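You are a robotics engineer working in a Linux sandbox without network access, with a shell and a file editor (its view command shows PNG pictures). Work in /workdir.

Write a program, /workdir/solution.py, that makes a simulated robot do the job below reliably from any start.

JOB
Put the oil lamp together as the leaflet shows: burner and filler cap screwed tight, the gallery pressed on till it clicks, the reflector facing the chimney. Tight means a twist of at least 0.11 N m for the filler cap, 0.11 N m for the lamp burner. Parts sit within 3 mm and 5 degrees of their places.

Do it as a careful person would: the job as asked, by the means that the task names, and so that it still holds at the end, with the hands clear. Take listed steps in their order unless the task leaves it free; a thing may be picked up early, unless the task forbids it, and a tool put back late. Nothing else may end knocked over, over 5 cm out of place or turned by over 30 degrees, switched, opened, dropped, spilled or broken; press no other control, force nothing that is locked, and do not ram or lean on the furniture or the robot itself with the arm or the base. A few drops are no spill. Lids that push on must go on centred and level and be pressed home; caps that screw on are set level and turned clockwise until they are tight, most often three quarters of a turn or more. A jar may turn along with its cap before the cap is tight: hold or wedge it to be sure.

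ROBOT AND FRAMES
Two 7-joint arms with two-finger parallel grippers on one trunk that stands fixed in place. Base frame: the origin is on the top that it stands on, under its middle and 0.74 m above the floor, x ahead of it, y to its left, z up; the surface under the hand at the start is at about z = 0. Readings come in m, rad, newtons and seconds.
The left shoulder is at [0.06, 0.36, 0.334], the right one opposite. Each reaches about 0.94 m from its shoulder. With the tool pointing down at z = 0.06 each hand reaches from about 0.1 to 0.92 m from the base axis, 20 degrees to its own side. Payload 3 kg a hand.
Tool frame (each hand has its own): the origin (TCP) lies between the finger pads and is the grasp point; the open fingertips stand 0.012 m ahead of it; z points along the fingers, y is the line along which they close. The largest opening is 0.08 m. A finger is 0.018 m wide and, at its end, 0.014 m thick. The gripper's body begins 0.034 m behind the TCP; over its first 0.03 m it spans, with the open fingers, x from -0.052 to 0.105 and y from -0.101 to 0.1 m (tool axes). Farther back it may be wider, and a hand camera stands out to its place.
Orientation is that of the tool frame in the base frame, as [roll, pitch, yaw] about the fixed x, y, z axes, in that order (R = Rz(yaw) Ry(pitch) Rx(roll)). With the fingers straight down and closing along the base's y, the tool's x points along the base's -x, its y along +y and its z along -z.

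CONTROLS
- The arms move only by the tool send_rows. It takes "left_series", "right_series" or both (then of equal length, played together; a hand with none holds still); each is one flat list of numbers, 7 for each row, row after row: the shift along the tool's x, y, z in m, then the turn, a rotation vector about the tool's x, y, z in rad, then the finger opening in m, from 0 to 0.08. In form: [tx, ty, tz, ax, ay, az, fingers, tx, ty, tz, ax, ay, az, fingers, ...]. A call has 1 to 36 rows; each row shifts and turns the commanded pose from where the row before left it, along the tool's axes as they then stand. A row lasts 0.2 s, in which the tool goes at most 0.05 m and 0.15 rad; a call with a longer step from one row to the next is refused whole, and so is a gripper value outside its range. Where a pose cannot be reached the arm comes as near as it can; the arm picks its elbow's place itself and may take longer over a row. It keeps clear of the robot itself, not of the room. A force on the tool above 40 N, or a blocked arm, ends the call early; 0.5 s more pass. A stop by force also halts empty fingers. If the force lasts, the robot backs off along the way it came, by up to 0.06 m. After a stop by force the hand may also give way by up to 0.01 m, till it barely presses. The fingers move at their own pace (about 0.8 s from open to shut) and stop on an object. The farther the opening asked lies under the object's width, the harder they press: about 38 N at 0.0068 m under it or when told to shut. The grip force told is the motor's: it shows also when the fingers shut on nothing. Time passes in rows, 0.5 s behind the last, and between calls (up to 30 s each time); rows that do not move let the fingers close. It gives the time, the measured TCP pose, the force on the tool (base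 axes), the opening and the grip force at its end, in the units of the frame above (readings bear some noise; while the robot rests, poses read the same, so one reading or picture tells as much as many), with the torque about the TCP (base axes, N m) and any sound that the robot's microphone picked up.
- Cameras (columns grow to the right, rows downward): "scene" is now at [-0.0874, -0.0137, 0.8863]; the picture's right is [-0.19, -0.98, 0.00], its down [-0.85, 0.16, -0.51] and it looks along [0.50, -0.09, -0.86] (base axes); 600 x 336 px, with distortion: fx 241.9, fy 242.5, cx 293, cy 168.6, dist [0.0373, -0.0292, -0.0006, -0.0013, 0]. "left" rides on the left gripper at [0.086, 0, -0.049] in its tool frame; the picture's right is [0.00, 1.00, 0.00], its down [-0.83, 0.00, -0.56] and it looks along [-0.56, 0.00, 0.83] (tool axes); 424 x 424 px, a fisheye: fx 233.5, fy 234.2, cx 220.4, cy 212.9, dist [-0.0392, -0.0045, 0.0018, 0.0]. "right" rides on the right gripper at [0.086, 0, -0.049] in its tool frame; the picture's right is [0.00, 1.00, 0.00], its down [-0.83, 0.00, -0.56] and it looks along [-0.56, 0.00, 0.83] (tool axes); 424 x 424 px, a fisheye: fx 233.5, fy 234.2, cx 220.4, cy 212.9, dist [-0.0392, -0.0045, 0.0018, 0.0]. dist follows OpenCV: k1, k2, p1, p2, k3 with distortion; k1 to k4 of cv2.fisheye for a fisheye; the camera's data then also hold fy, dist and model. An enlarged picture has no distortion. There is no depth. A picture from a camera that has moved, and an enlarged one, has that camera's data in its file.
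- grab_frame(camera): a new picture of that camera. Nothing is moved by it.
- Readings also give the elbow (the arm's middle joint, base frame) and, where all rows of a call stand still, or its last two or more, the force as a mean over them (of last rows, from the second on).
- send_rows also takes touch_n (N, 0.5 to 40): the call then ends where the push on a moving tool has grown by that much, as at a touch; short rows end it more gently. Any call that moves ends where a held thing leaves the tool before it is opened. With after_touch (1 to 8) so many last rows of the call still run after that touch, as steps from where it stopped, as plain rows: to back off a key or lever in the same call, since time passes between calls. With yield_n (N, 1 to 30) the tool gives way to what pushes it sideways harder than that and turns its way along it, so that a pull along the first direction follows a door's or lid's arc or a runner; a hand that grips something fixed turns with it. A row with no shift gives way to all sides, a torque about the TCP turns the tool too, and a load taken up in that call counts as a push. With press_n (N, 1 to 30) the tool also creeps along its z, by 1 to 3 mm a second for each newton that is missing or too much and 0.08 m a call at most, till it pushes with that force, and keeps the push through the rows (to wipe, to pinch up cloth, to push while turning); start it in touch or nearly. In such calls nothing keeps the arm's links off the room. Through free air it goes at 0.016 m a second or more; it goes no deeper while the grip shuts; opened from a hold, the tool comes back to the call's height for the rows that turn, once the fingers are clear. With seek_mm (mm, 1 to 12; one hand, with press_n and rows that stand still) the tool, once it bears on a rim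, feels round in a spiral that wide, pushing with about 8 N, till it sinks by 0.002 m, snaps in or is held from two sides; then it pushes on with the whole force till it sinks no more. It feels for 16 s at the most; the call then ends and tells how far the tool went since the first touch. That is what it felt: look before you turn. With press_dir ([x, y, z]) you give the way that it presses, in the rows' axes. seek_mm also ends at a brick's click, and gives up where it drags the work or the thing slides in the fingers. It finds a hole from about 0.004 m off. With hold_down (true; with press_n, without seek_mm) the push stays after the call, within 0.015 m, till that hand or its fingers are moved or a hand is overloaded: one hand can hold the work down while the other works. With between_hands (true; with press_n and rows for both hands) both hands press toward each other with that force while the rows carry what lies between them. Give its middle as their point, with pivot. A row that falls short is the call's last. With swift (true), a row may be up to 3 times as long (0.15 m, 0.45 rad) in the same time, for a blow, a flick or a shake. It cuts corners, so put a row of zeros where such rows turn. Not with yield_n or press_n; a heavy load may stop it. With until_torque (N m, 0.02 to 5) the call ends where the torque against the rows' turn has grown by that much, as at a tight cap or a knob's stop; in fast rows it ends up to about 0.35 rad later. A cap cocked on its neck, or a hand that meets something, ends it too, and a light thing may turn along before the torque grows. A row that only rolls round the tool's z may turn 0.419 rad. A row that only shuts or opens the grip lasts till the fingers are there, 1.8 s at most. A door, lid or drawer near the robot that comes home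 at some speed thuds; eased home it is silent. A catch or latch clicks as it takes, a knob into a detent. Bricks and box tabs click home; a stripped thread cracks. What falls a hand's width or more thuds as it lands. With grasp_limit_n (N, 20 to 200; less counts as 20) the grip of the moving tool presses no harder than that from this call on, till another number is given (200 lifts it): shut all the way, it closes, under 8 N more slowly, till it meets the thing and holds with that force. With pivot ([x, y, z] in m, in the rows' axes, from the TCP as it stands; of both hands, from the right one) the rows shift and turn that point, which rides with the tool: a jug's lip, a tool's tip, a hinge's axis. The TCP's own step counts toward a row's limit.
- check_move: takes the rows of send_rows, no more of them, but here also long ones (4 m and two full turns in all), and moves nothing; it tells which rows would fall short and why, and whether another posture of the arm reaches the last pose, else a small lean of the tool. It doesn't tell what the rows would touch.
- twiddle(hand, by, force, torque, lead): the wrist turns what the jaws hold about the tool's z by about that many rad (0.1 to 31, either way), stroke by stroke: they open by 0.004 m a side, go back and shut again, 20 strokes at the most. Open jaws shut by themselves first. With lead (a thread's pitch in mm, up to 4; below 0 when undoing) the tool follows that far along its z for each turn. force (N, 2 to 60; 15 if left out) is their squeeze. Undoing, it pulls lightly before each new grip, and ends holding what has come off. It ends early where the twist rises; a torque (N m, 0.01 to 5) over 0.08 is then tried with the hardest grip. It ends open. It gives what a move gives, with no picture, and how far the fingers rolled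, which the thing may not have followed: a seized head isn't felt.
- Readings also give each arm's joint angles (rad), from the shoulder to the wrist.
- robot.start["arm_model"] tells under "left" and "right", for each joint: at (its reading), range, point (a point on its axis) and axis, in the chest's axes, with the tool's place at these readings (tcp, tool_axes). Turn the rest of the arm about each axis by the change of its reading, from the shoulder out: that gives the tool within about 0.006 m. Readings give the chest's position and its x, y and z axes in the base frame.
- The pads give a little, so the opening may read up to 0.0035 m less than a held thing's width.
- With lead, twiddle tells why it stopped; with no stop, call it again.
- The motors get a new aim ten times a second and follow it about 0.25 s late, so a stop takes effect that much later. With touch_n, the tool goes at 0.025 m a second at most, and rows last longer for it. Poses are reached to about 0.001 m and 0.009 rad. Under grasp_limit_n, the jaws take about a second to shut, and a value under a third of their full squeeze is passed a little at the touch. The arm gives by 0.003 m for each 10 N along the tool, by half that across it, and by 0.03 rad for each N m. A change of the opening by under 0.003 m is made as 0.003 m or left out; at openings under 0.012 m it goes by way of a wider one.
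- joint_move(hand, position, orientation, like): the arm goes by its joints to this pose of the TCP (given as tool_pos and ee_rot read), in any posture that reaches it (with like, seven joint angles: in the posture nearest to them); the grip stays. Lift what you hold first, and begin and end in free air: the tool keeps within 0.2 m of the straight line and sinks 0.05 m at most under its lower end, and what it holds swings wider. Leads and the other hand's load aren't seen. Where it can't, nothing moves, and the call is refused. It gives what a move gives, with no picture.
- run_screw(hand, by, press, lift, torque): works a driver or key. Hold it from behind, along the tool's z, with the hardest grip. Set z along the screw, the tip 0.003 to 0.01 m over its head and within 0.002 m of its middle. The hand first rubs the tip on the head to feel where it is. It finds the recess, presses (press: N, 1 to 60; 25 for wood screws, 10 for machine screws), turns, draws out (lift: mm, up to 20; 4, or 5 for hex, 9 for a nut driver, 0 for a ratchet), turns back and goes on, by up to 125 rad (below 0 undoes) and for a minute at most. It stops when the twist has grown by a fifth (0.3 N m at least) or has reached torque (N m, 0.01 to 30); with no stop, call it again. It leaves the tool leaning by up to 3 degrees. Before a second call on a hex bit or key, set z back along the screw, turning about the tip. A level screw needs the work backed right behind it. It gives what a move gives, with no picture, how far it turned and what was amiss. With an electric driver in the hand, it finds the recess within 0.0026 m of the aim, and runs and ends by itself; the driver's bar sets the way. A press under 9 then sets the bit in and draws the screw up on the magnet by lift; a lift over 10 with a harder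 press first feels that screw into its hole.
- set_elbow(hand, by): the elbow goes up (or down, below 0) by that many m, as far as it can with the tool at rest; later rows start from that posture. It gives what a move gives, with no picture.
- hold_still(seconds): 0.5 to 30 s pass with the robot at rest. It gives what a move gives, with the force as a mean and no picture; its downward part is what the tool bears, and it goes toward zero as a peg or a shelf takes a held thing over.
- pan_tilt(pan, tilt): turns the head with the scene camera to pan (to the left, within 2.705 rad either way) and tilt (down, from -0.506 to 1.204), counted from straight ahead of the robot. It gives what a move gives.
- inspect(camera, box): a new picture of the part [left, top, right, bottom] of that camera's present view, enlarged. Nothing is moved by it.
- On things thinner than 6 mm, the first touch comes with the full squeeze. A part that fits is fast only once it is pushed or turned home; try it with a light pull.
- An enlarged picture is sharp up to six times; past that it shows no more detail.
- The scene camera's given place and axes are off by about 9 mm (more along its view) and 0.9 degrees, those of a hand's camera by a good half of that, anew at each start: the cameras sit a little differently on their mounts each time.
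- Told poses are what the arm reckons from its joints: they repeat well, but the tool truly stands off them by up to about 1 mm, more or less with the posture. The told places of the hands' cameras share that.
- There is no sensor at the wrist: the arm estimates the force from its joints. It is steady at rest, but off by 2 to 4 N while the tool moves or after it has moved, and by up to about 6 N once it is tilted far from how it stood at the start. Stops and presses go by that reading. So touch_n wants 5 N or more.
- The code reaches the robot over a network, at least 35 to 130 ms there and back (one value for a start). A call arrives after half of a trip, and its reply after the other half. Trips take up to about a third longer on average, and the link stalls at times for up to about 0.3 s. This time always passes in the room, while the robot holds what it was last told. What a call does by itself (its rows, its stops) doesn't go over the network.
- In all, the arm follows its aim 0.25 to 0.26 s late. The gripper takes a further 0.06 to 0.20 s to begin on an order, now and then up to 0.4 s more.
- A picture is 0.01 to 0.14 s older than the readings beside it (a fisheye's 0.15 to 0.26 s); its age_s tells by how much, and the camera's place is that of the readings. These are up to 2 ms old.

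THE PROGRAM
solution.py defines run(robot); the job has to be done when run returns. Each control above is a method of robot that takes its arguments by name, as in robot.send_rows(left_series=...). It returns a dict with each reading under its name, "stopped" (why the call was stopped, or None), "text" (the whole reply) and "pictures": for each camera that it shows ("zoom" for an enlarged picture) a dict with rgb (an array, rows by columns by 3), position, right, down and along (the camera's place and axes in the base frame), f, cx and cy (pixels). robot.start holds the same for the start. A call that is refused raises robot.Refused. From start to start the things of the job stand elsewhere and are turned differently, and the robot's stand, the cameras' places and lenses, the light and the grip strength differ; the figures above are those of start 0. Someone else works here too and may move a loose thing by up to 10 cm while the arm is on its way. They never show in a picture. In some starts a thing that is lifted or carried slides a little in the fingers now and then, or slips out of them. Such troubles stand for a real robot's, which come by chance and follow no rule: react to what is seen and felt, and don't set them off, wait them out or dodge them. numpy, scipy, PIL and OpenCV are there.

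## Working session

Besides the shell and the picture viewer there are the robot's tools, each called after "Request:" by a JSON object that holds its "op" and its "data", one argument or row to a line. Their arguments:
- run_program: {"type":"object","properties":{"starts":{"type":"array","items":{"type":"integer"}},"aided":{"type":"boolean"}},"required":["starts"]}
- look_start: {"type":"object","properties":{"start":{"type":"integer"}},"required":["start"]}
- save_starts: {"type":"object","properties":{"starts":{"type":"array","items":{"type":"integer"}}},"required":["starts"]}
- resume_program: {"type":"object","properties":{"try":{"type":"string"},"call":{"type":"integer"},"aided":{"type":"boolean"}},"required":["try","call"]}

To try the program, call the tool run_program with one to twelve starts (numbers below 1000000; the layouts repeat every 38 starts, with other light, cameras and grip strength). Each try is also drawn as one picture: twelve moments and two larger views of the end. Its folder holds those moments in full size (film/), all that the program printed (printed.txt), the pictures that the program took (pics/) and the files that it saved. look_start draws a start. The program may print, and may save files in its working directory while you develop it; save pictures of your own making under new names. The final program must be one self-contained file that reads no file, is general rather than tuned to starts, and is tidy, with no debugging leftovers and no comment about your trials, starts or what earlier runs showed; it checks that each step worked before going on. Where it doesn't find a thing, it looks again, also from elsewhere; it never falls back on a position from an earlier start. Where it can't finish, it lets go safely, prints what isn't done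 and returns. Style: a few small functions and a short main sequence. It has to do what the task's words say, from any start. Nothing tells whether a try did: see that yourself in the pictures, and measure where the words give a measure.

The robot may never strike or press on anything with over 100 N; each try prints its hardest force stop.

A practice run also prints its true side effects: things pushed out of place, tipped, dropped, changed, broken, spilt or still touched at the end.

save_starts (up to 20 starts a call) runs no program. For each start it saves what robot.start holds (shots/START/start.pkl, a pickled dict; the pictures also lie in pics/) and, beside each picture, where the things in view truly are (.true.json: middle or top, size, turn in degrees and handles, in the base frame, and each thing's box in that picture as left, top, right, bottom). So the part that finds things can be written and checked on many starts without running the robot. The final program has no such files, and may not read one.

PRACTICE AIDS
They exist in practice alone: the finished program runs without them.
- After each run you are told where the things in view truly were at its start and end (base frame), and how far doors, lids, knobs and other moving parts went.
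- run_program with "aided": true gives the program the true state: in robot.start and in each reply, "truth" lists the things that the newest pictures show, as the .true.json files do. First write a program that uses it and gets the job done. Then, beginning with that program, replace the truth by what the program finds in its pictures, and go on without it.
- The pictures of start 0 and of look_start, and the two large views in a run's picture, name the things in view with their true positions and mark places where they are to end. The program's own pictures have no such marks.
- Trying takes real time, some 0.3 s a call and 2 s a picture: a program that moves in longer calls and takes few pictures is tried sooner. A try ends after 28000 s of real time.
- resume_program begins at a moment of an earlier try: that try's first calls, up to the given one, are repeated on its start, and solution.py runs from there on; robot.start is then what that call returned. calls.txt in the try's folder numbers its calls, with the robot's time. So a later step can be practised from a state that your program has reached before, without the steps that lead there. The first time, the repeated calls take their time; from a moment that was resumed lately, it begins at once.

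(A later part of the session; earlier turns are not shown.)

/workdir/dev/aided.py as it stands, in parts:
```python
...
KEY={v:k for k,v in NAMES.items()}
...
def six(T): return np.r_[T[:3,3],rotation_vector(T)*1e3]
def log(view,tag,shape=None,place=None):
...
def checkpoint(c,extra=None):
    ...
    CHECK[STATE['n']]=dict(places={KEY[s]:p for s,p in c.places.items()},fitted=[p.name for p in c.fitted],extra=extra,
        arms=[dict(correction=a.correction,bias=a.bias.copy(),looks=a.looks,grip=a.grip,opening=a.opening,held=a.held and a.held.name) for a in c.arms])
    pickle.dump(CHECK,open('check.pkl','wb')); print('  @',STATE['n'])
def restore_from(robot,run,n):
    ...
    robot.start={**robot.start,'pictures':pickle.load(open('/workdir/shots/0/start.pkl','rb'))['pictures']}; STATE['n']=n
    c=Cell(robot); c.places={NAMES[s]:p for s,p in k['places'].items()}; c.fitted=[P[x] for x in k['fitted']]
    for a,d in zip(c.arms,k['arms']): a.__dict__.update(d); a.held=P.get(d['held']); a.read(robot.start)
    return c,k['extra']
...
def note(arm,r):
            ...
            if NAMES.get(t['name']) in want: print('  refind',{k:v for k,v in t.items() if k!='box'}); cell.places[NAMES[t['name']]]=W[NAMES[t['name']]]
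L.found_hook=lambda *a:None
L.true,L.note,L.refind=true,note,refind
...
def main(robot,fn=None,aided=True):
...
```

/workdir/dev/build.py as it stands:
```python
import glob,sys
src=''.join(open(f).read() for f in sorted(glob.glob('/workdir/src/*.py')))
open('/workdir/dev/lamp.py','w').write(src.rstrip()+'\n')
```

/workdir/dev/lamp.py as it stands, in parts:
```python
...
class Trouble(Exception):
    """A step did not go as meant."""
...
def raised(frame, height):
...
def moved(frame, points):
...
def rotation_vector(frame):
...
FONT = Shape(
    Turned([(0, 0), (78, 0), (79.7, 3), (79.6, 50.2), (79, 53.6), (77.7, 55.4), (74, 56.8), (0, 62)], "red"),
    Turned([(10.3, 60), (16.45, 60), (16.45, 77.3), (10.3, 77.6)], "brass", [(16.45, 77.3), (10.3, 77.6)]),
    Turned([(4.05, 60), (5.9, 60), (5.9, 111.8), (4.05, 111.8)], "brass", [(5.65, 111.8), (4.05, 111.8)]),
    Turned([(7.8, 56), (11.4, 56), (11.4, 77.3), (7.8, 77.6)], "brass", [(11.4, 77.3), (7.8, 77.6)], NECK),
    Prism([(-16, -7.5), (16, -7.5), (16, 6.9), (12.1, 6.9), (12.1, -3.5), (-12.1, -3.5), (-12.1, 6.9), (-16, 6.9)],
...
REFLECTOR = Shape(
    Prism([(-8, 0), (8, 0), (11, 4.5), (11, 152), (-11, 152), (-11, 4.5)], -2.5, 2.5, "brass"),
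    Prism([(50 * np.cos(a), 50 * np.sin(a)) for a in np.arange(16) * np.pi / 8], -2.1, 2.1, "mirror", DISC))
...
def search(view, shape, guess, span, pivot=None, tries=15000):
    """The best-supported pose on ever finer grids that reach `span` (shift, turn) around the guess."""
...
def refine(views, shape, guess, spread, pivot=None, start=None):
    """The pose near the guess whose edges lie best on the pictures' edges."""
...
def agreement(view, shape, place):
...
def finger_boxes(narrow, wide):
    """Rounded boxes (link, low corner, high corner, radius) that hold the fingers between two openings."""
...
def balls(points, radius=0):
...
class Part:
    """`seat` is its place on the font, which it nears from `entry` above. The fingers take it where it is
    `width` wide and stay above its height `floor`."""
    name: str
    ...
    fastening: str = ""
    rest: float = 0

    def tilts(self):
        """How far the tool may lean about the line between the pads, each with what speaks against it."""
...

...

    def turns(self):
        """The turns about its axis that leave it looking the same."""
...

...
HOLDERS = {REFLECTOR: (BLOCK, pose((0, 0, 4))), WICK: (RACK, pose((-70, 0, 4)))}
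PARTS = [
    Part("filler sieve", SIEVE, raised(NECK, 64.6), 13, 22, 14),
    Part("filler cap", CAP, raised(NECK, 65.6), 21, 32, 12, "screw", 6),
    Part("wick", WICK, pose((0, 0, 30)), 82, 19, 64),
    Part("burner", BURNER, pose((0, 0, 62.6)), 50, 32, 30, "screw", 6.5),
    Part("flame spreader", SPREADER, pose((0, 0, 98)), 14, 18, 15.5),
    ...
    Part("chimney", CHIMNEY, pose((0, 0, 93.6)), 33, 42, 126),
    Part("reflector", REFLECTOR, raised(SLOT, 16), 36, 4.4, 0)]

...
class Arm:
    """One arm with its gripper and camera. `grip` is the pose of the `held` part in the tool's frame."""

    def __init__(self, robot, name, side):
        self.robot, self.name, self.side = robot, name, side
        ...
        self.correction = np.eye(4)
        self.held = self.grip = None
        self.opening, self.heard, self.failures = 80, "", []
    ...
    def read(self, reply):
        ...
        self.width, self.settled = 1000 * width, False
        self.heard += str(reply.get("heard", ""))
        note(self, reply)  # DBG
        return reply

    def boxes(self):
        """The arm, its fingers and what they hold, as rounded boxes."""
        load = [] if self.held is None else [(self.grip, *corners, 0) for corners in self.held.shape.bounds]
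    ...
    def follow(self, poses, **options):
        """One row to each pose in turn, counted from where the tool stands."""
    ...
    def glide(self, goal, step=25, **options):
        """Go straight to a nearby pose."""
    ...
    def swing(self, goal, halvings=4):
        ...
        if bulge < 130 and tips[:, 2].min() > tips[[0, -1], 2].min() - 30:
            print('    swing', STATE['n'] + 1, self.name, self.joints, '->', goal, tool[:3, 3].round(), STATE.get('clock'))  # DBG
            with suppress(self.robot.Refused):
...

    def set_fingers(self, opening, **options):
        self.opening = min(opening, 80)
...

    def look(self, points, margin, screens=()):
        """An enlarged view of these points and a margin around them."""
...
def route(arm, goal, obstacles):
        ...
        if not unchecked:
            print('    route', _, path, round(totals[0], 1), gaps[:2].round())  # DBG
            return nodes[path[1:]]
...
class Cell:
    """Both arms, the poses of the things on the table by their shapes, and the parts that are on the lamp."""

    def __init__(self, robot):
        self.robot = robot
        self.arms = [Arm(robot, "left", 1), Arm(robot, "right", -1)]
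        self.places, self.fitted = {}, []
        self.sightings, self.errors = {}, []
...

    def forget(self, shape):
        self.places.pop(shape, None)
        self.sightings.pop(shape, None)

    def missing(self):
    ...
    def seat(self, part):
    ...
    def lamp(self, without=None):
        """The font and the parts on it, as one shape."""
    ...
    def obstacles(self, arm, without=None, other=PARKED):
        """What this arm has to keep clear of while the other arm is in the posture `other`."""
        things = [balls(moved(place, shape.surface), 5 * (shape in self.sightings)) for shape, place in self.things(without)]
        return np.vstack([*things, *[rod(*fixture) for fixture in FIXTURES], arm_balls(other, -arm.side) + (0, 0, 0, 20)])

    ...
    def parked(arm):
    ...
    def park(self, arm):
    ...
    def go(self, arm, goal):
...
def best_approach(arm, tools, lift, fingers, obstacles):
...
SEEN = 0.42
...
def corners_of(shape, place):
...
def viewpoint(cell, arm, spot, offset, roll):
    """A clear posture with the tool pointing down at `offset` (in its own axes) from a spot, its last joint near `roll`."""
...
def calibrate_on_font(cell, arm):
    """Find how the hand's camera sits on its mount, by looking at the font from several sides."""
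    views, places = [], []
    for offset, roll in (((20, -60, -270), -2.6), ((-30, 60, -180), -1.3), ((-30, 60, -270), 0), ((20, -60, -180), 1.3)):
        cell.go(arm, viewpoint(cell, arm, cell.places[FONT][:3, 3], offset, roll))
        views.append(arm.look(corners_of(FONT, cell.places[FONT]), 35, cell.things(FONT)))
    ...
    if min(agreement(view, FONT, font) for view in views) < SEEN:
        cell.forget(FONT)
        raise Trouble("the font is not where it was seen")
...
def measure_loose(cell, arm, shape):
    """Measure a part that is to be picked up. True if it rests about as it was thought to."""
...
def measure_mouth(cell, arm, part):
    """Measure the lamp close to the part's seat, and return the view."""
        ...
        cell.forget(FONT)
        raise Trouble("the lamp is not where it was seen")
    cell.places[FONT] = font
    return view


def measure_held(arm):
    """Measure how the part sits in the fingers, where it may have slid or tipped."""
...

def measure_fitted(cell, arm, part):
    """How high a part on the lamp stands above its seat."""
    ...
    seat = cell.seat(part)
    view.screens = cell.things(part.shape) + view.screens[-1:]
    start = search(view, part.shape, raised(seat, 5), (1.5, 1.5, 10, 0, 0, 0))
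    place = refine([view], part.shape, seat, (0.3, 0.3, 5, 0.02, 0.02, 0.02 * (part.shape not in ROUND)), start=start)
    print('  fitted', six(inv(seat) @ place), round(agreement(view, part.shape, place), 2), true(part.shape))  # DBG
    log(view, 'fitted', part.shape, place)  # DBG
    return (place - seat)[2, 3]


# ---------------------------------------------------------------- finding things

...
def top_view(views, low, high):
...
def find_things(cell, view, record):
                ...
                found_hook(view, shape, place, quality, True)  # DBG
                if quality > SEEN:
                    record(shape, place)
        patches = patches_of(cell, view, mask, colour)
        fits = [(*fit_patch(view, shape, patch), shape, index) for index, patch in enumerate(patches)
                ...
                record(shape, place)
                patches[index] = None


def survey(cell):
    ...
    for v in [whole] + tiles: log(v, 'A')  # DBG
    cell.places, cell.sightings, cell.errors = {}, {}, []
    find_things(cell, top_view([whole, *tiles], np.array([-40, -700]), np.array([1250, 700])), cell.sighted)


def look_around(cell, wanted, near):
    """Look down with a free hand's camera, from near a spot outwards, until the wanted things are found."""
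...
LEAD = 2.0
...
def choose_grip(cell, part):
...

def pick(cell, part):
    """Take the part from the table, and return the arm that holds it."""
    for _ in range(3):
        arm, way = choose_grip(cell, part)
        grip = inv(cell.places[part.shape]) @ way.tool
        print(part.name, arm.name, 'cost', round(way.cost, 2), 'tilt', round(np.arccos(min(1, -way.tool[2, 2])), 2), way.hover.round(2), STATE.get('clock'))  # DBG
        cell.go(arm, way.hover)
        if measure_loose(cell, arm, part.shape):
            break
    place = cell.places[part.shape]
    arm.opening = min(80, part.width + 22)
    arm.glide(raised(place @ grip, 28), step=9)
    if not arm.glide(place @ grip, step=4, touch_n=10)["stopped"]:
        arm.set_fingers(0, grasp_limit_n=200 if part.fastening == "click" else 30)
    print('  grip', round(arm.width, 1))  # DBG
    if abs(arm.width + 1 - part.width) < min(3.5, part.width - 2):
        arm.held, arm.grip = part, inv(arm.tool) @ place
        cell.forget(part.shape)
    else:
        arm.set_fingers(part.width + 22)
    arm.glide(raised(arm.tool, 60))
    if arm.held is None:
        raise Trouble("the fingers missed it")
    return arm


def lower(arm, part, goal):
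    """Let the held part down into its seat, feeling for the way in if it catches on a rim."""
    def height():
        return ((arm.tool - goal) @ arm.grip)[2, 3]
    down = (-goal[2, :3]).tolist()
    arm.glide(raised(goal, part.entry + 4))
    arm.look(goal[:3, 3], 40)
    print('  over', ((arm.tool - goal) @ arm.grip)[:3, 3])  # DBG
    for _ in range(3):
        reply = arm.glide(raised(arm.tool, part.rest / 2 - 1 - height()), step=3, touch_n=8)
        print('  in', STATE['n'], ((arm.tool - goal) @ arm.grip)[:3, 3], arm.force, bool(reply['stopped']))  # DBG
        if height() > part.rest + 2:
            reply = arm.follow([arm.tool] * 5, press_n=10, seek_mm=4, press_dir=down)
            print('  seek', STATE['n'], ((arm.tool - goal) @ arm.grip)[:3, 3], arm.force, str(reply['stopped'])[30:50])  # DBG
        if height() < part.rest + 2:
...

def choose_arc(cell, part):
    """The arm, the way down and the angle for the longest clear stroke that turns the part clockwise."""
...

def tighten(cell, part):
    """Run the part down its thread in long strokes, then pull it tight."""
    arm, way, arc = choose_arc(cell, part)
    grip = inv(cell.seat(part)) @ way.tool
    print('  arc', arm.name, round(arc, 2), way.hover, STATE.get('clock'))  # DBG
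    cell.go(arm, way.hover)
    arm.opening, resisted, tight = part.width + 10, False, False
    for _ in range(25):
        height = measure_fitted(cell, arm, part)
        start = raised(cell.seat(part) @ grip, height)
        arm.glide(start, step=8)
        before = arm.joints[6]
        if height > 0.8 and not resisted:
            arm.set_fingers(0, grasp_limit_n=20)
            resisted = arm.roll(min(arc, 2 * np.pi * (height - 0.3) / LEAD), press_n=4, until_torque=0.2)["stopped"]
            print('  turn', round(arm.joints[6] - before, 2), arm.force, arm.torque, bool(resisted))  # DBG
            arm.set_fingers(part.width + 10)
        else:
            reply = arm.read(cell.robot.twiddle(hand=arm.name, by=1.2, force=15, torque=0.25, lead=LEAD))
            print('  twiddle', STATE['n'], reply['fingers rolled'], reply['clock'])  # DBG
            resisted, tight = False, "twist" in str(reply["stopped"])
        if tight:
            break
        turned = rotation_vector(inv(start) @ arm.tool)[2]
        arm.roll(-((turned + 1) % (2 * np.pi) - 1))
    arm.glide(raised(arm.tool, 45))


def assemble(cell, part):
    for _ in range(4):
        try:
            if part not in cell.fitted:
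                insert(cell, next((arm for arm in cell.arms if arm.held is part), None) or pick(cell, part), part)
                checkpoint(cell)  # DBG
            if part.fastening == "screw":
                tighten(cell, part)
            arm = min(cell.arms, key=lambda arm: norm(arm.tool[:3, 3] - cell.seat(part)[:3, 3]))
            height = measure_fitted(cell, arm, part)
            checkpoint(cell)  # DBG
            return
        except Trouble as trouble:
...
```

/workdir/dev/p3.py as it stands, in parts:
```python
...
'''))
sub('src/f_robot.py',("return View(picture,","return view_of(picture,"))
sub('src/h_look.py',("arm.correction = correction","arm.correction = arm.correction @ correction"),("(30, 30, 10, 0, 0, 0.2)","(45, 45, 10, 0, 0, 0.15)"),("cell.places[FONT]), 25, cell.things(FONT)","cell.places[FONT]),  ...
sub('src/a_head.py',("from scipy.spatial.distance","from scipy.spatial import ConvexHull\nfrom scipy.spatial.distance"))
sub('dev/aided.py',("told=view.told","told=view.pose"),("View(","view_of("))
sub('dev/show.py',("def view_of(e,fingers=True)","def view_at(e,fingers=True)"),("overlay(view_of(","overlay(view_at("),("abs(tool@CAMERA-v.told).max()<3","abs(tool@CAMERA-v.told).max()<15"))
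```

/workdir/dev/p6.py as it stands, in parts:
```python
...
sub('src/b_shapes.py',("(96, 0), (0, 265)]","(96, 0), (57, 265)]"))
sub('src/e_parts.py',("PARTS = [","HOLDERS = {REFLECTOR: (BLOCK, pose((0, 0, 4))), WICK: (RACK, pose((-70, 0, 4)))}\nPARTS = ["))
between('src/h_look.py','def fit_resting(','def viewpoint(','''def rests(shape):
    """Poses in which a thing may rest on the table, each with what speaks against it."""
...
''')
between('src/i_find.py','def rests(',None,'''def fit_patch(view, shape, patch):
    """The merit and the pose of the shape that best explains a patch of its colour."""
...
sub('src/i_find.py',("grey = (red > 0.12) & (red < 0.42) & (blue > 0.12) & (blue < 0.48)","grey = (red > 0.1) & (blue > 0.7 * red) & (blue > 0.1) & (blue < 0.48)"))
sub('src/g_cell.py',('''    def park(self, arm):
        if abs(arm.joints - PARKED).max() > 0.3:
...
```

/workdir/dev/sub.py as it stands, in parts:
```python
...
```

```bash
cd /workdir/dev && cat > /tmp/e.py <<'E'
from sub import *
sub('src/e_parts.py',
('''    """`seat` is its place on the font, which it nears from `entry` above. The fingers take it where it is
    `width` wide and stay above its height `floor`."""''',
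'''    """`seat` is its place on the font, which it nears from `entry` above; it stands up to `rest` higher until it
    is fastened. The fingers take it where it is `width` wide and stay above its height `floor`. With the part
    `lookout` over the mouth, the hand's camera sees both."""'''),
('    rest: float = 0\n','    rest: float = 0\n    lookout: float = 35\n'),
('36, 4.4, 0)]','36, 4.4, 0, rest=6, lookout=12)]'))
sub('src/f_robot.py',
('''`grip` is the pose of the `held` part in the tool's frame."""''','''
    `grip` is the pose of the `held` part in the tool's frame, and `origin` the place that it was taken from."""'''),
('gripper and camera. \n','gripper and camera.\n\n'),
('self.held = self.grip = None','self.held = self.grip = self.origin = None'),
('''        note(self, reply)  # DBG
''','''        note(self, reply)  # DBG
        if self.held is not None and self.width < self.held.width / 2:
            self.held = None
            raise Trouble("it has slipped from the fingers")
'''),
('''self.heard += str(reply.get("heard", ""))''','''self.heard += str(reply.get("heard") or "")'''),
('''    def look(self''','''    def let_go(self):
        self.held, width = None, self.held.width
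        self.set_fingers(width + 8)

    def look(self'''),
("            print('    swing'","            if 0: print('    swing'"))
sub('src/g_cell.py',
('''and the parts that are on the lamp."""''','''and the parts that are on the lamp.

    `lost` holds the last known poses of things that have to be found again."""'''),
('self.places, self.fitted = {}, []','self.places, self.lost, self.fitted = {}, {}, []'),
('''    def forget(self, shape):
        self.places.pop(shape, None)
        self.sightings.pop(shape, None)
''','''    def lose(self, shape):
        """Note that a thing is not where it was, and that its holder may have gone with it."""
        for thing in {shape, *HOLDERS.get(shape, ())[:1]} & set(self.places):
            self.lost[thing] = self.places.pop(thing)
            self.sightings.pop(thing, None)
'''),
('''        things = [balls(moved(place, shape.surface), 5 * (shape in self.sightings)) for shape, place in self.things(without)]
''','''        margin = 5 if self.errors else 25
        lost = [(self.lamp() if shape is FONT else shape, place) for shape, place in self.lost.items()]
        things = [balls(moved(place, shape.surface), margin * (shape in self.sightings))
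                  for shape, place in self.things(without) + lost]
'''),
("            print('    route'","            if _ > 60: print('    route'"))
sub('src/h_look.py',('cell.forget(','cell.lose('),
('''    views, places = [], []
    for offset''','''    views, places = [], []
    locate(cell, FONT)
    for offset'''))
between('src/h_look.py','def measure_held','def measure_fitted','''def measure_held(cell, arm, *more_views):
    """Measure how the part sits in the fingers, where it may have slid or tipped."""
    shape = arm.held.shape
    view = arm.look(corners_of(shape, arm.tool @ arm.grip), 10, cell.things())
    guess = arm.tool @ arm.grip
    places = [refine([view, *more_views], shape, guess, (x / 2, 0.3, z / 2, 0.004, tilt / 2, 0.004), arm.tool,
                     search(view, shape, guess, (x, 0, z * (z > 1), 0, tilt * (tilt > 0.01), 0), arm.tool))
              for x, z, tilt in ((1.5, 0.8, 0.008), (3, 12, 0.008), (3, 12, 0.25))]
    merits = [agreement(view, shape, place) - 0.06 * freedom for freedom, place in enumerate(places)]
    place = places[np.argmax(merits)]
    print('  held', np.argmax(merits), *[(six(inv(arm.tool) @ p @ inv(guess) @ arm.tool)[[0, 1, 2, 4]].round(1).tolist(), round(agreement(view, shape, p), 2)) for p in places])  # DBG
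    log(view, 'held', shape, place)  # DBG
    arm.grip = inv(arm.tool) @ place


''')
sub('src/h_look.py',
('''    log(view, 'fitted', part.shape, place)  # DBG
''','''    log(view, 'fitted', part.shape, place)  # DBG
    if agreement(view, part.shape, place) < SEEN:
        cell.fitted.remove(part)
        raise Trouble("it is not on the lamp")
'''),
('''        raise Trouble("the lamp is not where it was seen")
    cell.places[FONT] = font
''','''        raise Trouble("the lamp is not where it was seen")
    cell.places[FONT] = font
    view.screens += cell.things()
'''),
('''    view.screens = cell.things(part.shape) + view.screens[-1:]
''',''))
sub('src/i_find.py',
('''                if quality > SEEN:
                    record(shape, place)
''','''                if quality > SEEN:
                    record(shape, place)
'''),
('''                patches[index] = None
''','''                patches[index] = None
    cell.lost = {shape: place for shape, place in cell.lost.items() if shape not in cell.places}
'''),
('''    cell.places, cell.sightings, cell.errors = {}, {}, []
''',''))
between('src/i_find.py','def look_around',None,'''def look_down(cell, spot, roll):
    """Find what a hand's camera shows from high above a spot on the table."""
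    arm = min(cell.arms, key=lambda arm: (arm.held is not None, -arm.side * spot[1] + 200 * cell.parked(arm)))
    cell.go(arm, viewpoint(cell, arm, spot, (0, 0, -330), roll))
    view = arm.look(spot, 190)
    log(view, 'hand')  # DBG
    find_things(cell, top_view([view], spot[:2] - 260, spot[:2] + 260), cell.measured)


def locate(cell, *wanted):
    """Look for missing things: where they were last, then with the head's camera, then all over the table."""
    last = [cell.lost[shape][:3, 3] * (1, 1, 0) for shape in wanted if shape in cell.lost]
    grid = [np.array([x, y, 0.0]) for y in (0, 240, -240, 480, -480) for x in (130, 330, 530)]
    for roll, spot in product((-2.2, 0.8), [*last, None, *grid]):
        if not set(wanted) & set(cell.missing()):
            return
        print('  locate', [KEY[s] for s in cell.missing()], spot, STATE.get('clock'))  # DBG
        with suppress(Trouble):
            survey(cell) if spot is None else look_down(cell, spot, roll)
    raise Trouble("it is nowhere to be seen")
''')
between('src/j_job.py','def pick','def choose_arc','''def pick(cell, part):
    """Take the part from where it rests, and return the arm that holds it."""
    for _ in range(3):
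        arm, way = choose_grip(cell, part)
        grip = inv(cell.places[part.shape]) @ way.tool
        print(part.name, arm.name, 'cost', round(way.cost, 2), 'tilt', round(np.arccos(min(1, -way.tool[2, 2])), 2), way.hover.round(2), STATE.get('clock'))  # DBG
        cell.go(arm, way.hover)
        if measure_loose(cell, arm, part.shape):
            break
    else:
        raise Trouble("its place is not clear")
    place = cell.places[part.shape]
    arm.opening = min(80, part.width + 22)
    arm.glide(raised(place @ grip, 28), step=9)
    if not arm.glide(place @ grip, step=4, touch_n=10)["stopped"]:
        arm.set_fingers(0, grasp_limit_n=200 if part.fastening == "click" else 30)
    print('  grip', round(arm.width, 1))  # DBG
    if abs(arm.width + 1 - part.width) < min(3.5, part.width - 2):
        arm.held, arm.grip, arm.origin = part, inv(arm.tool) @ place, cell.places.pop(part.shape)
    else:
        arm.set_fingers(part.width + 22)
    arm.glide(raised(arm.tool, max(60, part.entry)))
    if arm.held is None:
        raise Trouble("the fingers missed it")
    return arm


def height_over(arm, place):
    return (arm.tool @ arm.grip - place)[2, 3]


def lower(arm, place, entry, rest):
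    """Let the held part down from `entry` to `rest` above a place, feeling for the way in if it catches on a rim."""
    arm.glide(raised(place, entry + 4) @ inv(arm.grip))
    arm.look(place[:3, 3], 40)
    print('  over', (arm.tool @ arm.grip - place)[:3, 3])  # DBG
    for _ in range(3):
        reply = arm.glide(raised(arm.tool, rest / 2 - 1 - height_over(arm, place)), step=3, touch_n=8)
        print('  in', STATE['n'], (arm.tool @ arm.grip - place)[:3, 3], arm.force, bool(reply['stopped']))  # DBG
        if height_over(arm, place) > rest + 2:
            reply = arm.press_down(10, 5, seek_mm=4)
            print('  seek', STATE['n'], (arm.tool @ arm.grip - place)[:3, 3], arm.force, str(reply['stopped'])[30:50])  # DBG
        if height_over(arm, place) < rest + 2:
            return True
    return False


def put_back(cell, arm):
    """Set the held part down where it was taken from."""
    part = arm.held
    way = best_approach(arm, arm.origin @ part.turns() @ inv(arm.grip), 60, finger_boxes(part.width, part.width + 8),
                        cell.obstacles(arm))
    if way is None:
        raise Trouble("there is no clear way to put it back")
    cell.go(arm, way.hover)
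    if lower(arm, way.tool @ arm.grip, 35, 0):
        arm.let_go()
        cell.places[part.shape] = arm.origin
    arm.glide(raised(arm.tool, 60))


def seat_part(cell, arm, part, seat):
    """From above the lamp, aim the held part at its seat (in the font's frame), lower it and let go if it is in."""
    measure_held(cell, arm)
    arm.glide(raised(cell.places[FONT] @ seat, part.entry + part.lookout) @ inv(arm.grip))
    measure_held(cell, arm, measure_mouth(cell, arm, part))
    checkpoint(cell, seat)  # DBG
    arm.heard = ""
    if lower(arm, cell.places[FONT] @ seat, part.entry, part.rest):
        if part.fastening == "click":
            arm.press_down(30, 8)
            print('  press', height_over(arm, cell.seat(part)), arm.force, arm.heard)  # DBG
        measure_held(cell, arm, measure_mouth(cell, arm, part))
        print('  down', (arm.tool @ arm.grip - cell.seat(part))[:3, 3])  # DBG
        if "snap" in arm.heard or height_over(arm, cell.seat(part)) < 2.5 + part.rest * (part.fastening != "click"):
            arm.let_go()


def insert(cell, arm, part):
    """Carry the held part to the lamp and leave it in its seat. If it will not go in, put it back for a new grip."""
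    way = way_to_seat(cell, arm, part, inv(arm.grip))
    for _ in range(3 if way else 0):
        cell.go(arm, way.hover)
        try:
            seat_part(cell, arm, part, inv(cell.places[FONT]) @ way.tool @ arm.grip)
        finally:
            if arm.held is None:
                cell.fitted.append(part)
            arm.glide(raised(arm.tool, (way.tool - arm.tool)[2, 3] + part.entry + 35), step=12)
        if arm.held is None:
            return
    put_back(cell, arm)
    raise Trouble("it does not go in as it was held")


''')
between('src/j_job.py','def tighten',None,'''def tighten(cell, part):
    """Run the part down its thread in long strokes, then pull it tight."""
    arm, way, arc = choose_arc(cell, part)
    grip = inv(cell.seat(part)) @ way.tool
    print('  arc', arm.name, round(arc, 2), way.hover, STATE.get('clock'))  # DBG
    cell.go(arm, way.hover)
    arm.opening, resisted = part.width + 10, False
    try:
        for _ in range(25):
            height = measure_fitted(cell, arm, part)
            start = raised(cell.seat(part) @ grip, height)
            arm.glide(start, step=8)
            before = arm.joints[6]  # DBG
            if height > 0.8 and not resisted:
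                arm.set_fingers(0, grasp_limit_n=20)
                resisted = arm.roll(min(arc, 2 * np.pi * (height - 0.3) / LEAD), press_n=4, until_torque=0.2)["stopped"]
                print('  turn', round(arm.joints[6] - before, 2), arm.force, arm.torque, bool(resisted))  # DBG
                arm.set_fingers(part.width + 10)
            else:
                reply = arm.read(cell.robot.twiddle(hand=arm.name, by=1.2, force=15, torque=0.25, lead=LEAD))
                print('  twiddle', STATE['n'], reply['fingers rolled'], reply['clock'])  # DBG
                if "twist" in str(reply["stopped"]):
                    return
                resisted = False
            turned = rotation_vector(inv(start) @ arm.tool)[2]
            arm.roll(-((turned + 1) % (2 * np.pi) - 1))
        raise Trouble("it does not get tight")
    finally:
        arm.glide(raised(arm.tool, max(1, (way.tool - arm.tool)[2, 3] + 45)))


def verify(cell, part):
    """Check by eye that the part is home. One that stands proud and is not screwed on is to be taken off again."""
    corners = corners_of(part.shape, cell.seat(part))
    arm = min(cell.arms, key=cell.parked)
    if norm(corners - arm.tool[:3, 3], axis=1).min() > part.entry + 50:
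        cell.go(arm, viewpoint(cell, arm, np.r_[corners.mean(0)[:2], corners[:, 2].max()], (0, 0, -50), arm.joints[6]))
    height = measure_fitted(cell, arm, part)
    if height > 2 + 20 * (part.shape is REFLECTOR):
        if part.fastening != "screw":
            cell.fitted.remove(part)
            cell.places[part.shape] = raised(cell.seat(part), height)
        raise Trouble(f"it stands {height:.0f} mm too high")


def assemble(cell, part):
    """Take up the work on a part wherever it stands, and finish it."""
    locate(cell, FONT, part.shape)
    if part not in cell.fitted:
        insert(cell, next((arm for arm in cell.arms if arm.held is part), None) or pick(cell, part), part)
        checkpoint(cell)  # DBG
    if part.fastening == "screw":
        tighten(cell, part)
    verify(cell, part)
    checkpoint(cell)  # DBG


def persist(name, step, cell, subject):
    """Repeat a step until it works. False if it never does."""
    for _ in range(6):
        try:
            step(cell, subject)
            return True
        except (Trouble, cell.robot.Refused) as trouble:
            print(f"{name}: {trouble}")
    return False


def run(robot):
    cell, to_do = Cell(robot), list(PARTS)
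    if all(persist(f"{arm.name} camera", calibrate_on_font, cell, arm) for arm in cell.arms):
        with suppress(Trouble):
            locate(cell, *[part.shape for part in PARTS])
        checkpoint(cell)  # DBG
        while to_do and persist(to_do[0].name, assemble, cell, to_do[0]):
            to_do.pop(0)
    for arm in sorted(cell.arms, key=lambda arm: arm.held is None):
        with suppress(Trouble, robot.Refused):
            if arm.held is not None:
                put_back(cell, arm)
            cell.park(arm)
    print("Not done: " + ", ".join(part.name for part in to_do) if to_do else "The lamp is put together.")
''')
sub('src/f_robot.py',('''    def set_fingers''','''    def press_down(self, force, rows, **options):
        return self.follow([self.tool] * rows, press_n=force, press_dir=(-self.tool[2, :3]).tolist(), **options)

    def set_fingers'''))
sub('dev/aided.py',("L.found_hook=lambda *a:None","""def found_hook(view,sh,p,merit,free):
    if free and (merit<1.5 and sh not in HOLDERS or STATE['n']>60): print('  found',KEY[sh],p[:3,3],round(p[2,2],2),round(merit,2))
L.found_hook=found_hook; L.KEY=KEY"""),
("a.held=P.get(d['held']);","a.held=P.get(d['held']);"),
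("grip=a.grip,","grip=a.grip,origin=a.origin,"),
("arms=[dict(correction","errors=c.errors,arms=[dict(correction"),
("c=Cell(robot); c.places","c=Cell(robot); c.errors=k.get('errors',[]); c.places"))
E
PYTHONPATH=. python3 /tmp/e.py && python3 build.py && python3 -c "import aided" && cat > wrap_real.py <<'E'
import sys; sys.path.insert(0,'/workdir/dev')
import aided
def run(robot): aided.main(robot,aided=False)
E
cp wrap_real.py ../solution.py; sed -n 1,25p ../src/f_robot.py; cat truth.py; python3 -m pyflakes lamp.py 2>&1 | head
```

```text
# ---------------------------------------------------------------- driving an arm

class Arm:
    """One arm with its gripper and camera.

    `grip` is the pose of the `held` part in the tool's frame, and `origin` the place that it was taken from."""

    def __init__(self, robot, name, side):
        self.robot, self.name, self.side = robot, name, side
        self.lens = robot.start["pictures"][name]
        self.correction = np.eye(4)
        self.held = self.grip = self.origin = None
        self.opening, self.heard, self.failures = 80, "", []
        self.bias, self.looks = np.zeros(3), 0
        self.read(robot.start)

    def read(self, reply):
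        position, angles, self.joints, width, self.force, self.torque = (
            np.array(reply[f"{self.name}_{key}"])
            for key in ("tool_pos", "ee_rot", "joint angles", "width", "wrist_force", "ft_torque"))
        self.told = 1000 * position
        self.tool = pose(self.told + self.bias, Rotation.from_euler("xyz", angles).as_rotvec())
        self.width, self.settled = 1000 * width, False
        self.heard += str(reply.get("heard") or "")
        note(self, reply)  # DBG
import json,numpy as np
def truth(s):
    T={}
    for c in ['scene','left','right']:
        for t in json.load(open(f'/workdir/shots/{s}/pics/000_{c}.true.json'))['things']: T[t['name']]=t
    return T
PARTS=['filler sieve','filler cap','round wick','lamp burner','flame spreader','chimney gallery','glass chimney','lamp reflector']
python3.13: No module named pyflakes
```

```bash
cd /workdir/dev && cat > /tmp/e.py <<'E'
from sub import *
sub('src/j_job.py',
('''    for _ in range(3 if way else 0):
        cell.go(arm, way.hover)
        try:
            seat_part(cell, arm, part, inv(cell.places[FONT]) @ way.tool @ arm.grip)
        finally:
            if arm.held is None:
                cell.fitted.append(part)
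            arm.glide(raised(arm.tool, (way.tool - arm.tool)[2, 3] + part.entry + 35), step=12)
        if arm.held is None:
            return
''','''    if way is not None:
        seat = inv(cell.places[FONT]) @ way.tool @ arm.grip
        cell.go(arm, way.hover)
        for _ in range(3):
            try:
                seat_part(cell, arm, part, seat)
            finally:
                if arm.held is None:
                    cell.fitted.append(part)
                arm.glide(raised(arm.tool, (way.tool - arm.tool)[2, 3] + part.entry + 35), step=12)
            if arm.held is None:
                return
'''))
E
PYTHONPATH=. python3 /tmp/e.py && python3 build.py && python3 -c "import aided"
```

```text
(no output)
```

Request:
{"op": "run_program", "data": {
  "starts": [125,138,151,140,136,117,133,114],
  "aided": true
}}

```text
start 125: the program ran to its end; ended at 960 s after 554 calls; force stops 0; side effects: oil reflector is still touched; picture: runs/021_start125/film.png
truly, at the start (base frame, m): oil lamp font middle [0.178, -0.105, 0.056], turned -80.0 degrees; filler sieve middle [0.076, 0.22, 0.011], turned 88.0 degrees; round wick middle [0.34, 0.286, 0.045], turned -120.0 degrees; flame spreader middle [0.444, 0.061, 0.014], turned -63.0 degrees; glass chimney middle [0.264, -0.32, 0.075], turned 17.0 degrees; lamp reflector middle [0.473, -0.089, 0.097], turned -88.0 degrees; filler cap middle [0.128, 0.201, 0.013], turned 178.0 degrees; lamp burner middle [0.464, 0.292, 0.022], turned 93.0 degrees; chimney gallery middle [0.348, 0.028, 0.013], turned -114.0 degrees; lamp leaflet middle [0.659, 0.178, 0.133], turned -86.0 degrees; slotted block middle [0.476, -0.089, 0.018], turned -88.0 degrees
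truly, at the end (base frame, m): oil lamp font middle [0.178, -0.106, 0.056], turned -80.0 degrees; round wick middle [0.172, -0.116, 0.071], turned -171.0 degrees; flame spreader middle [0.172, -0.116, 0.112], turned -99.0 degrees; glass chimney middle [0.172, -0.116, 0.169], turned -18.0 degrees; lamp reflector middle [0.149, -0.587, 0.717], turned 122.0 degrees; filler cap middle [0.182, -0.174, 0.079], turned -158.0 degrees; lamp burner middle [0.172, -0.117, 0.085], turned 55.0 degrees; chimney gallery middle [0.172, -0.117, 0.102], turned -150.0 degrees
.85  88.12]
  REFUSED left [ 1.41  0.04 -0.25  2.59 -1.22  0.3  -0.04] [229.57 -80.27 161.81]
reflector: the lamp is not where it was seen
reflector: the lamp is not where it was seen
  REFUSED right [-1.2  -0.25  0.    0.95  0.    2.6  -0.2 ] [ 147.07 -583.95  789.14]
  REFUSED right [ 0.15 -0.18 -0.15  1.68 -0.19  2.06 -0.28] [ 458.12 -406.67  546.38]
reflector: the lamp is not where it was seen
  REFUSED right [ 0.15 -0.18 -0.15  1.68 -0.19  2.06 -0.28] [ 457.92 -405.47  546.7 ]
reflector: the lamp is not where it was seen
  REFUSED right [-1.2  -0.25  0.    0.95  0.    2.6  -0.2 ] [ 147.07 -583.95  789.14]
reflector: the lamp is not where it was seen
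  REFUSED right [-1.2  -0.25  0.    0.95  0.    2.6  -0.2 ] [ 147.07 -583.95  789.14]
  REFUSED right [-0.44 -0.22  0.43  1.69 -0.13  2.03 -0.35] [ 457.7  -378.76  551.62]
reflector: the lamp is not where it was seen
Not done: reflector
real 3301 cpu 153 calls 554

start 138: the program ran to its end; ended at 987 s after 582 calls; force stops 0; side effects: none; picture: runs/021_start138/film.png
truly, at the start (base frame, m): oil lamp font middle [0.324, 0.007, 0.056], turned 143.0 degrees; filler sieve middle [0.091, -0.013, 0.011], turned -92.0 degrees; round wick middle [0.356, 0.344, 0.045], turned -106.0 degrees; flame spreader middle [0.439, 0.188, 0.014], turned 130.0 degrees; glass chimney middle [0.288, -0.317, 0.075], turned 76.0 degrees; lamp reflector middle [0.355, -0.185, 0.097], turned -101.0 degrees; filler cap middle [0.065, 0.09, 0.013], turned -169.0 degrees; lamp burner middle [0.214, 0.298, 0.022], turned -8.0 degrees; chimney gallery middle [0.049, -0.151, 0.013], turned -33.0 degrees; lamp leaflet middle [0.604, -0.037, 0.133], turned -98.0 degrees; slotted block middle [0.358, -0.186, 0.018], turned -101.0 degrees; lamp parts rack middle [0.336, 0.276, 0.008], turned -106.0 degrees
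truly, at the end (base frame, m): oil lamp font middle [0.324, 0.007, 0.056], turned 143.0 degrees; round wick middle [0.321, 0.018, 0.071], turned 143.0 degrees; flame spreader middle [0.321, 0.018, 0.112], turned -147.0 degrees; glass chimney middle [0.32, 0.019, 0.169], turned 87.0 degrees; lamp reflector middle [0.271, -0.048, 0.111], turned 143.0 degrees; filler cap middle [0.275, 0.053, 0.079], turned -131.0 degrees; lamp burner middle [0.321, 0.018, 0.085], turned 77.0 degrees; chimney gallery middle [0.321, 0.018, 0.102], turned -85.0 degrees
wick: it stands 3 mm too high
wick: it stands 2 mm too high
burner: the fingers missed it
  ! MOVED 312 lamp burner [0.214, 0.298, 0.022] [0.216, 0.239, 0.022] -8.0 -9.0
burner: it is not where it was seen
reflector: the lamp is not where it was seen
real 3213 cpu 185 calls 582

start 151: the program ran to its end; ended at 135 s after 87 calls; force stops 0; side effects: none; picture: runs/021_start151/film.png
truly, at the start (base frame, m): oil lamp font middle [0.265, 0.033, 0.056], turned 58.0 degrees; filler sieve middle [0.269, 0.297, 0.009], turned -52.0 degrees; round wick middle [0.316, 0.347, 0.045], turned -82.0 degrees; flame spreader middle [0.406, 0.241, 0.014], turned -155.0 degrees; glass chimney middle [0.263, -0.274, 0.075], turned 36.0 degrees; lamp reflector middle [0.404, -0.254, 0.097], turned -86.0 degrees; filler cap middle [0.434, 0.164, 0.013], turned 153.0 degrees; lamp burner middle [0.157, 0.195, 0.022], turned 2.0 degrees; chimney gallery middle [0.169, -0.144, 0.013], turned 18.0 degrees; lamp leaflet middle [0.644, 0.072, 0.133], turned -83.0 degrees; lamp parts rack middle [0.326, 0.277, 0.008], turned -82.0 degrees; slotted block middle [0.408, -0.254, 0.018], turned -86.0 degrees
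truly, at the end (base frame, m): oil lamp font middle [0.265, 0.033, 0.056], turned 58.0 degrees; filler sieve middle [0.269, 0.297, 0.009], turned -52.0 degrees; round wick middle [0.316, 0.347, 0.045], turned -82.0 degrees; flame spreader middle [0.406, 0.241, 0.014], turned -155.0 degrees; glass chimney middle [0.263, -0.274, 0.075], turned 36.0 degrees; lamp reflector middle [0.404, -0.254, 0.097], turned -86.0 degrees; filler cap middle [0.434, 0.164, 0.013], turned 153.0 degrees; lamp burner middle [0.157, 0.195, 0.022], turned 2.0 degrees; chimney gallery middle [0.169, -0.144, 0.013], turned 18.0 degrees
filler sieve: there is no clear way to grip it
filler sieve: there is no clear way to grip it
filler sieve: there is no clear way to grip it
filler sieve: there is no clear way to grip it
filler sieve: there is no clear way to grip it
filler sieve: there is no clear way to grip it
Not done: filler sieve, filler cap, wick, burner, flame spreader, gallery, chimney, reflector
real 438 cpu 36 calls 87

start 140: the program ran to its end; ended at 182 s after 124 calls; force stops 0; side effects: none; picture: runs/021_start140/film.png
truly, at the start (base frame, m): oil lamp font middle [0.207, 0.157, 0.056], turned 156.0 degrees; filler sieve middle [0.198, 0.316, 0.011], turned 82.0 degrees; round wick middle [0.388, 0.413, 0.045], turned -68.0 degrees; flame spreader middle [0.305, 0.362, 0.014], turned 45.0 degrees; glass chimney middle [0.155, -0.186, 0.075], turned 38.0 degrees; lamp reflector middle [0.442, -0.123, 0.097], turned -73.0 degrees; filler cap middle [0.426, 0.084, 0.013], turned 148.0 degrees; lamp burner middle [0.255, 0.442, 0.022], turned 33.0 degrees; chimney gallery middle [0.175, -0.01, 0.013], turned -105.0 degrees; lamp leaflet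 middle [0.611, 0.166, 0.133], turned -89.0 degrees; lamp parts rack middle [0.414, 0.348, 0.008], turned -68.0 degrees; slotted block middle [0.445, -0.122, 0.018], turned -73.0 degrees
truly, at the end (base frame, m): oil lamp font middle [0.207, 0.157, 0.056], turned 156.0 degrees; filler sieve middle [0.198, 0.316, 0.011], turned 82.0 degrees; round wick middle [0.388, 0.413, 0.045], turned -68.0 degrees; flame spreader middle [0.305, 0.362, 0.014], turned 45.0 degrees; glass chimney middle [0.155, -0.186, 0.075], turned 38.0 degrees; lamp reflector middle [0.442, -0.123, 0.097], turned -73.0 degrees; filler cap middle [0.426, 0.084, 0.013], turned 148.0 degrees; lamp burner middle [0.255, 0.442, 0.022], turned 33.0 degrees; chimney gallery middle [0.175, -0.01, 0.013], turned -105.0 degrees

  REFUSED left [-1.12  0.47  1.34  2.86  2.56 -0.46 -1.82] [198.76 316.45  88.12]
  REFUSED left [-1.12  0.47  1.34  2.86  2.56 -0.46 -1.82] [198.76 316.45  88.12]
  REFUSED left [-1.12  0.47  1.34  2.86  2.56 -0.46 -1.82] [198.76 316.45  88.12]
filler sieve: the fingers missed it
  REFUSED left [-1.11  0.47  1.34  2.86  2.56 -0.46 -1.81] [200.28 314.74  88.02]
filler sieve: the fingers missed it
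  REFUSED left [-1.11  0.47  1.34  2.86  2.56 -0.46 -1.81] [200.32 314.94  87.94]
filler sieve: the arm does not get there
  REFUSED left [-0.37  0.02  0.17  2.98  0.53  1.07  0.09] [201.28 316.22  88.11]
  REFUSED left [-0.37  0.02  0.17  2.98  0.53  1.07  0.09] [201.28 316.22  88.11]
  REFUSED left [-0.37  0.02  0.17  2.98  0.53  1.07  0.09] [201.28 316.22  88.11]
filler sieve: the fingers missed it
Not done: filler sieve, filler cap, wick, burner, flame spreader, gallery, chimney, reflector
real 602 cpu 45 calls 124

start 136: the program ran to its end; ended at 272 s after 130 calls; force stops 0; side effects: none; picture: runs/021_start136/film.png
truly, at the start (base frame, m): oil lamp font middle [0.402, -0.033, 0.056], turned 8.0 degrees; filler sieve middle [0.507, 0.096, 0.011], turned -170.0 degrees; round wick middle [0.308, 0.249, 0.045], turned -70.0 degrees; flame spreader middle [0.356, 0.45, 0.014], turned 31.0 degrees; glass chimney middle [0.259, -0.33, 0.075], turned 118.0 degrees; lamp reflector middle [0.377, -0.208, 0.097], turned -112.0 degrees; filler cap middle [0.09, 0.035, 0.013], turned -125.0 degrees; lamp burner middle [0.152, 0.131, 0.022], turned 170.0 degrees; chimney gallery middle [0.132, -0.11, 0.013], turned 44.0 degrees; lamp leaflet middle [0.675, -0.063, 0.133], turned -82.0 degrees; slotted block middle [0.38, -0.209, 0.018], turned -112.0 degrees; lamp parts rack middle [0.332, 0.183, 0.008], turned -70.0 degrees
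truly, at the end (base frame, m): oil lamp font middle [0.402, -0.033, 0.056], turned 8.0 degrees; filler sieve middle [0.47, -0.03, 0.076], turned -155.0 degrees; round wick middle [0.308, 0.249, 0.045], turned -70.0 degrees; flame spreader middle [0.356, 0.45, 0.014], turned 31.0 degrees; glass chimney middle [0.259, -0.33, 0.075], turned 118.0 degrees; lamp reflector middle [0.377, -0.208, 0.097], turned -112.0 degrees; filler cap middle [0.084, -0.025, 0.013], turned -125.0 degrees; lamp burner middle [0.152, 0.131, 0.022], turned 170.0 degrees; chimney gallery middle [0.132, -0.11, 0.013], turned 44.0 degrees
  ! MOVED 82 filler cap [0.09, 0.035, 0.013] [0.084, -0.025, 0.013] -125.0 -125.0
filler cap: it is not where it was seen
filler cap: it is not where it was seen
filler cap: it is not where it was seen
filler cap: it is not where it was seen
filler cap: it is not where it was seen
filler cap: it is not where it was seen
Not done: filler cap, wick, burner, flame spreader, gallery, chimney, reflector
real 800 cpu 98 calls 130

start 117: the program ran to its end; ended at 731 s after 431 calls; force stops 0; side effects: none; picture: runs/021_start117/film.png
truly, at the start (base frame, m): oil lamp font middle [0.3, 0.0, 0.056], turned -129.0 degrees; filler sieve middle [0.145, 0.255, 0.011], turned 114.0 degrees; round wick middle [0.27, 0.351, 0.045], turned -86.0 degrees; flame spreader middle [0.105, 0.186, 0.014], turned -35.0 degrees; glass chimney middle [0.194, -0.265, 0.075], turned 44.0 degrees; lamp reflector middle [0.36, -0.233, 0.097], turned -113.0 degrees; filler cap middle [0.451, 0.286, 0.013], turned 166.0 degrees; lamp burner middle [0.043, 0.128, 0.022], turned 130.0 degrees; chimney gallery middle [0.424, -0.383, 0.013], turned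 138.0 degrees; lamp leaflet middle [0.569, -0.074, 0.133], turned -93.0 degrees; slotted block middle [0.363, -0.234, 0.018], turned -113.0 degrees
truly, at the end (base frame, m): oil lamp font middle [0.299, 0.0, 0.056], turned -129.0 degrees; round wick middle [0.288, -0.003, 0.071], turned -69.0 degrees; flame spreader middle [0.287, -0.003, 0.112], turned 74.0 degrees; glass chimney middle [0.289, -0.003, 0.169], turned 5.0 degrees; lamp reflector middle [0.351, -0.056, 0.111], turned -131.0 degrees; filler cap middle [0.251, -0.048, 0.079], turned 98.0 degrees; lamp burner middle [0.288, -0.003, 0.085], turned 92.0 degrees; chimney gallery middle [0.288, -0.003, 0.102], turned -5.0 degrees
2   2.09  0.99] [139.72 252.67 348.81]
  REFUSED left [-1.21  1.29  2.25  2.71 -0.2   2.09  0.99] [139.72 252.67 348.81]
  REFUSED left [-1.21  1.29  2.25  2.71 -0.2   2.09  0.99] [139.72 252.67 348.81]
  REFUSED left [-1.21  1.29  2.25  2.71 -0.2   2.09  0.99] [139.72 252.67 348.81]
  REFUSED left [-1.    0.89  1.42  2.93 -0.85  1.38  0.76] [139.72 252.67  88.81]
  REFUSED left [-1.    0.89  1.42  2.93 -0.85  1.38  0.76] [139.72 252.67  88.81]
  REFUSED left [-1.    0.89  1.42  2.93 -0.85  1.38  0.76] [139.72 252.67  88.81]
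  REFUSED left [ 0.19 -0.16  0.6   2.42 -0.37  2.05  0.28] [281.   253.06 329.65]
  ! MOVED 110 filler cap [0.451, 0.286, 0.013] [0.414, 0.235, 0.013] 166.0 169.0
filler cap: it is not where it was seen
  REFUSED right [ 0.45  0.41  0.64  1.02  0.68  1.65 -1.11] [329.06 230.28 642.11]
  REFUSED right [ 1.01 -0.09 -0.    2.65 -0.    0.59  1.17] [286.46  -3.28 174.74]
real 2294 cpu 113 calls 431

start 133: the program ran to its end; ended at 901 s after 522 calls; force stops 0; side effects: none; picture: runs/021_start133/film.png
truly, at the start (base frame, m): oil lamp font middle [0.277, 0.099, 0.056], turned -100.0 degrees; round wick middle [0.261, 0.451, 0.045], turned -86.0 degrees; flame spreader middle [0.414, 0.067, 0.014], turned -80.0 degrees; glass chimney middle [0.331, -0.21, 0.075], turned 30.0 degrees; lamp reflector middle [0.391, -0.075, 0.097], turned -126.0 degrees; filler cap middle [0.35, 0.49, 0.013], turned -66.0 degrees; lamp burner middle [0.103, 0.207, 0.022], turned -136.0 degrees; chimney gallery middle [0.156, -0.111, 0.013], turned -2.0 degrees; lamp leaflet middle [0.603, 0.173, 0.133], turned -95.0 degrees; lamp parts rack middle [0.266, 0.381, 0.008], turned -86.0 degrees; slotted block middle [0.393, -0.077, 0.018], turned -126.0 degrees
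truly, at the end (base frame, m): oil lamp font middle [0.276, 0.099, 0.056], turned -100.0 degrees; round wick middle [0.267, 0.091, 0.071], turned -70.0 degrees; flame spreader middle [0.268, 0.091, 0.112], turned -118.0 degrees; glass chimney middle [0.268, 0.091, 0.169], turned -70.0 degrees; lamp reflector middle [0.349, 0.076, 0.111], turned -102.0 degrees; filler cap middle [0.258, 0.034, 0.079], turned 128.0 degrees; lamp burner middle [0.268, 0.091, 0.085], turned 169.0 degrees; chimney gallery middle [0.268, 0.091, 0.102], turned 94.0 degrees
wick: it stands 3 mm too high
chimney: the lamp is not where it was seen
chimney: the lamp is not where it was seen
chimney: the lamp is not where it was seen
real 3070 cpu 153 calls 522

start 114: the program ran to its end; ended at 936 s after 521 calls; force stops 0; side effects: none; picture: runs/021_start114/film.png
truly, at the start (base frame, m): oil lamp font middle [0.204, -0.143, 0.056], turned -4.0 degrees; filler sieve middle [0.33, 0.34, 0.011], turned -90.0 degrees; round wick middle [0.462, 0.148, 0.045], turned -91.0 degrees; flame spreader middle [0.298, 0.013, 0.014], turned -99.0 degrees; glass chimney middle [0.333, -0.447, 0.075], turned 83.0 degrees; lamp reflector middle [0.311, -0.307, 0.097], turned -85.0 degrees; filler cap middle [0.41, -0.093, 0.013], turned -134.0 degrees; lamp burner middle [0.35, 0.045, 0.022], turned -83.0 degrees; chimney gallery middle [0.435, -0.236, 0.013], turned 94.0 degrees; lamp leaflet middle [0.673, -0.159, 0.133], turned -92.0 degrees; lamp parts rack middle [0.461, 0.078, 0.008], turned -91.0 degrees; slotted block middle [0.314, -0.306, 0.018], turned -85.0 degrees
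truly, at the end (base frame, m): oil lamp font middle [0.204, -0.143, 0.056], turned -3.0 degrees; round wick middle [0.214, -0.151, 0.071], turned -137.0 degrees; flame spreader middle [0.213, -0.151, 0.112], turned -86.0 degrees; glass chimney middle [0.33, -0.446, 0.075], turned 78.0 degrees; lamp reflector middle [0.311, -0.307, 0.097], turned -85.0 degrees; filler cap middle [0.271, -0.154, 0.079], turned -49.0 degrees; lamp burner middle [0.213, -0.151, 0.085], turned -48.0 degrees; chimney gallery middle [0.213, -0.151, 0.102], turned 88.0 degrees
chimney: the lamp is not where it was seen
chimney: the lamp is not where it was seen
  REFUSED left [ 0.07 -0.14 -0.02  1.54 -0.    1.83 -1.19] [529.83 336.42 594.76]
chimney: the lamp is not where it was seen
chimney: the lamp is not where it was seen
chimney: the lamp is not where it was seen
chimney: the lamp is not where it was seen
Not done: chimney, reflector
real 3305 cpu 169 calls 521
```

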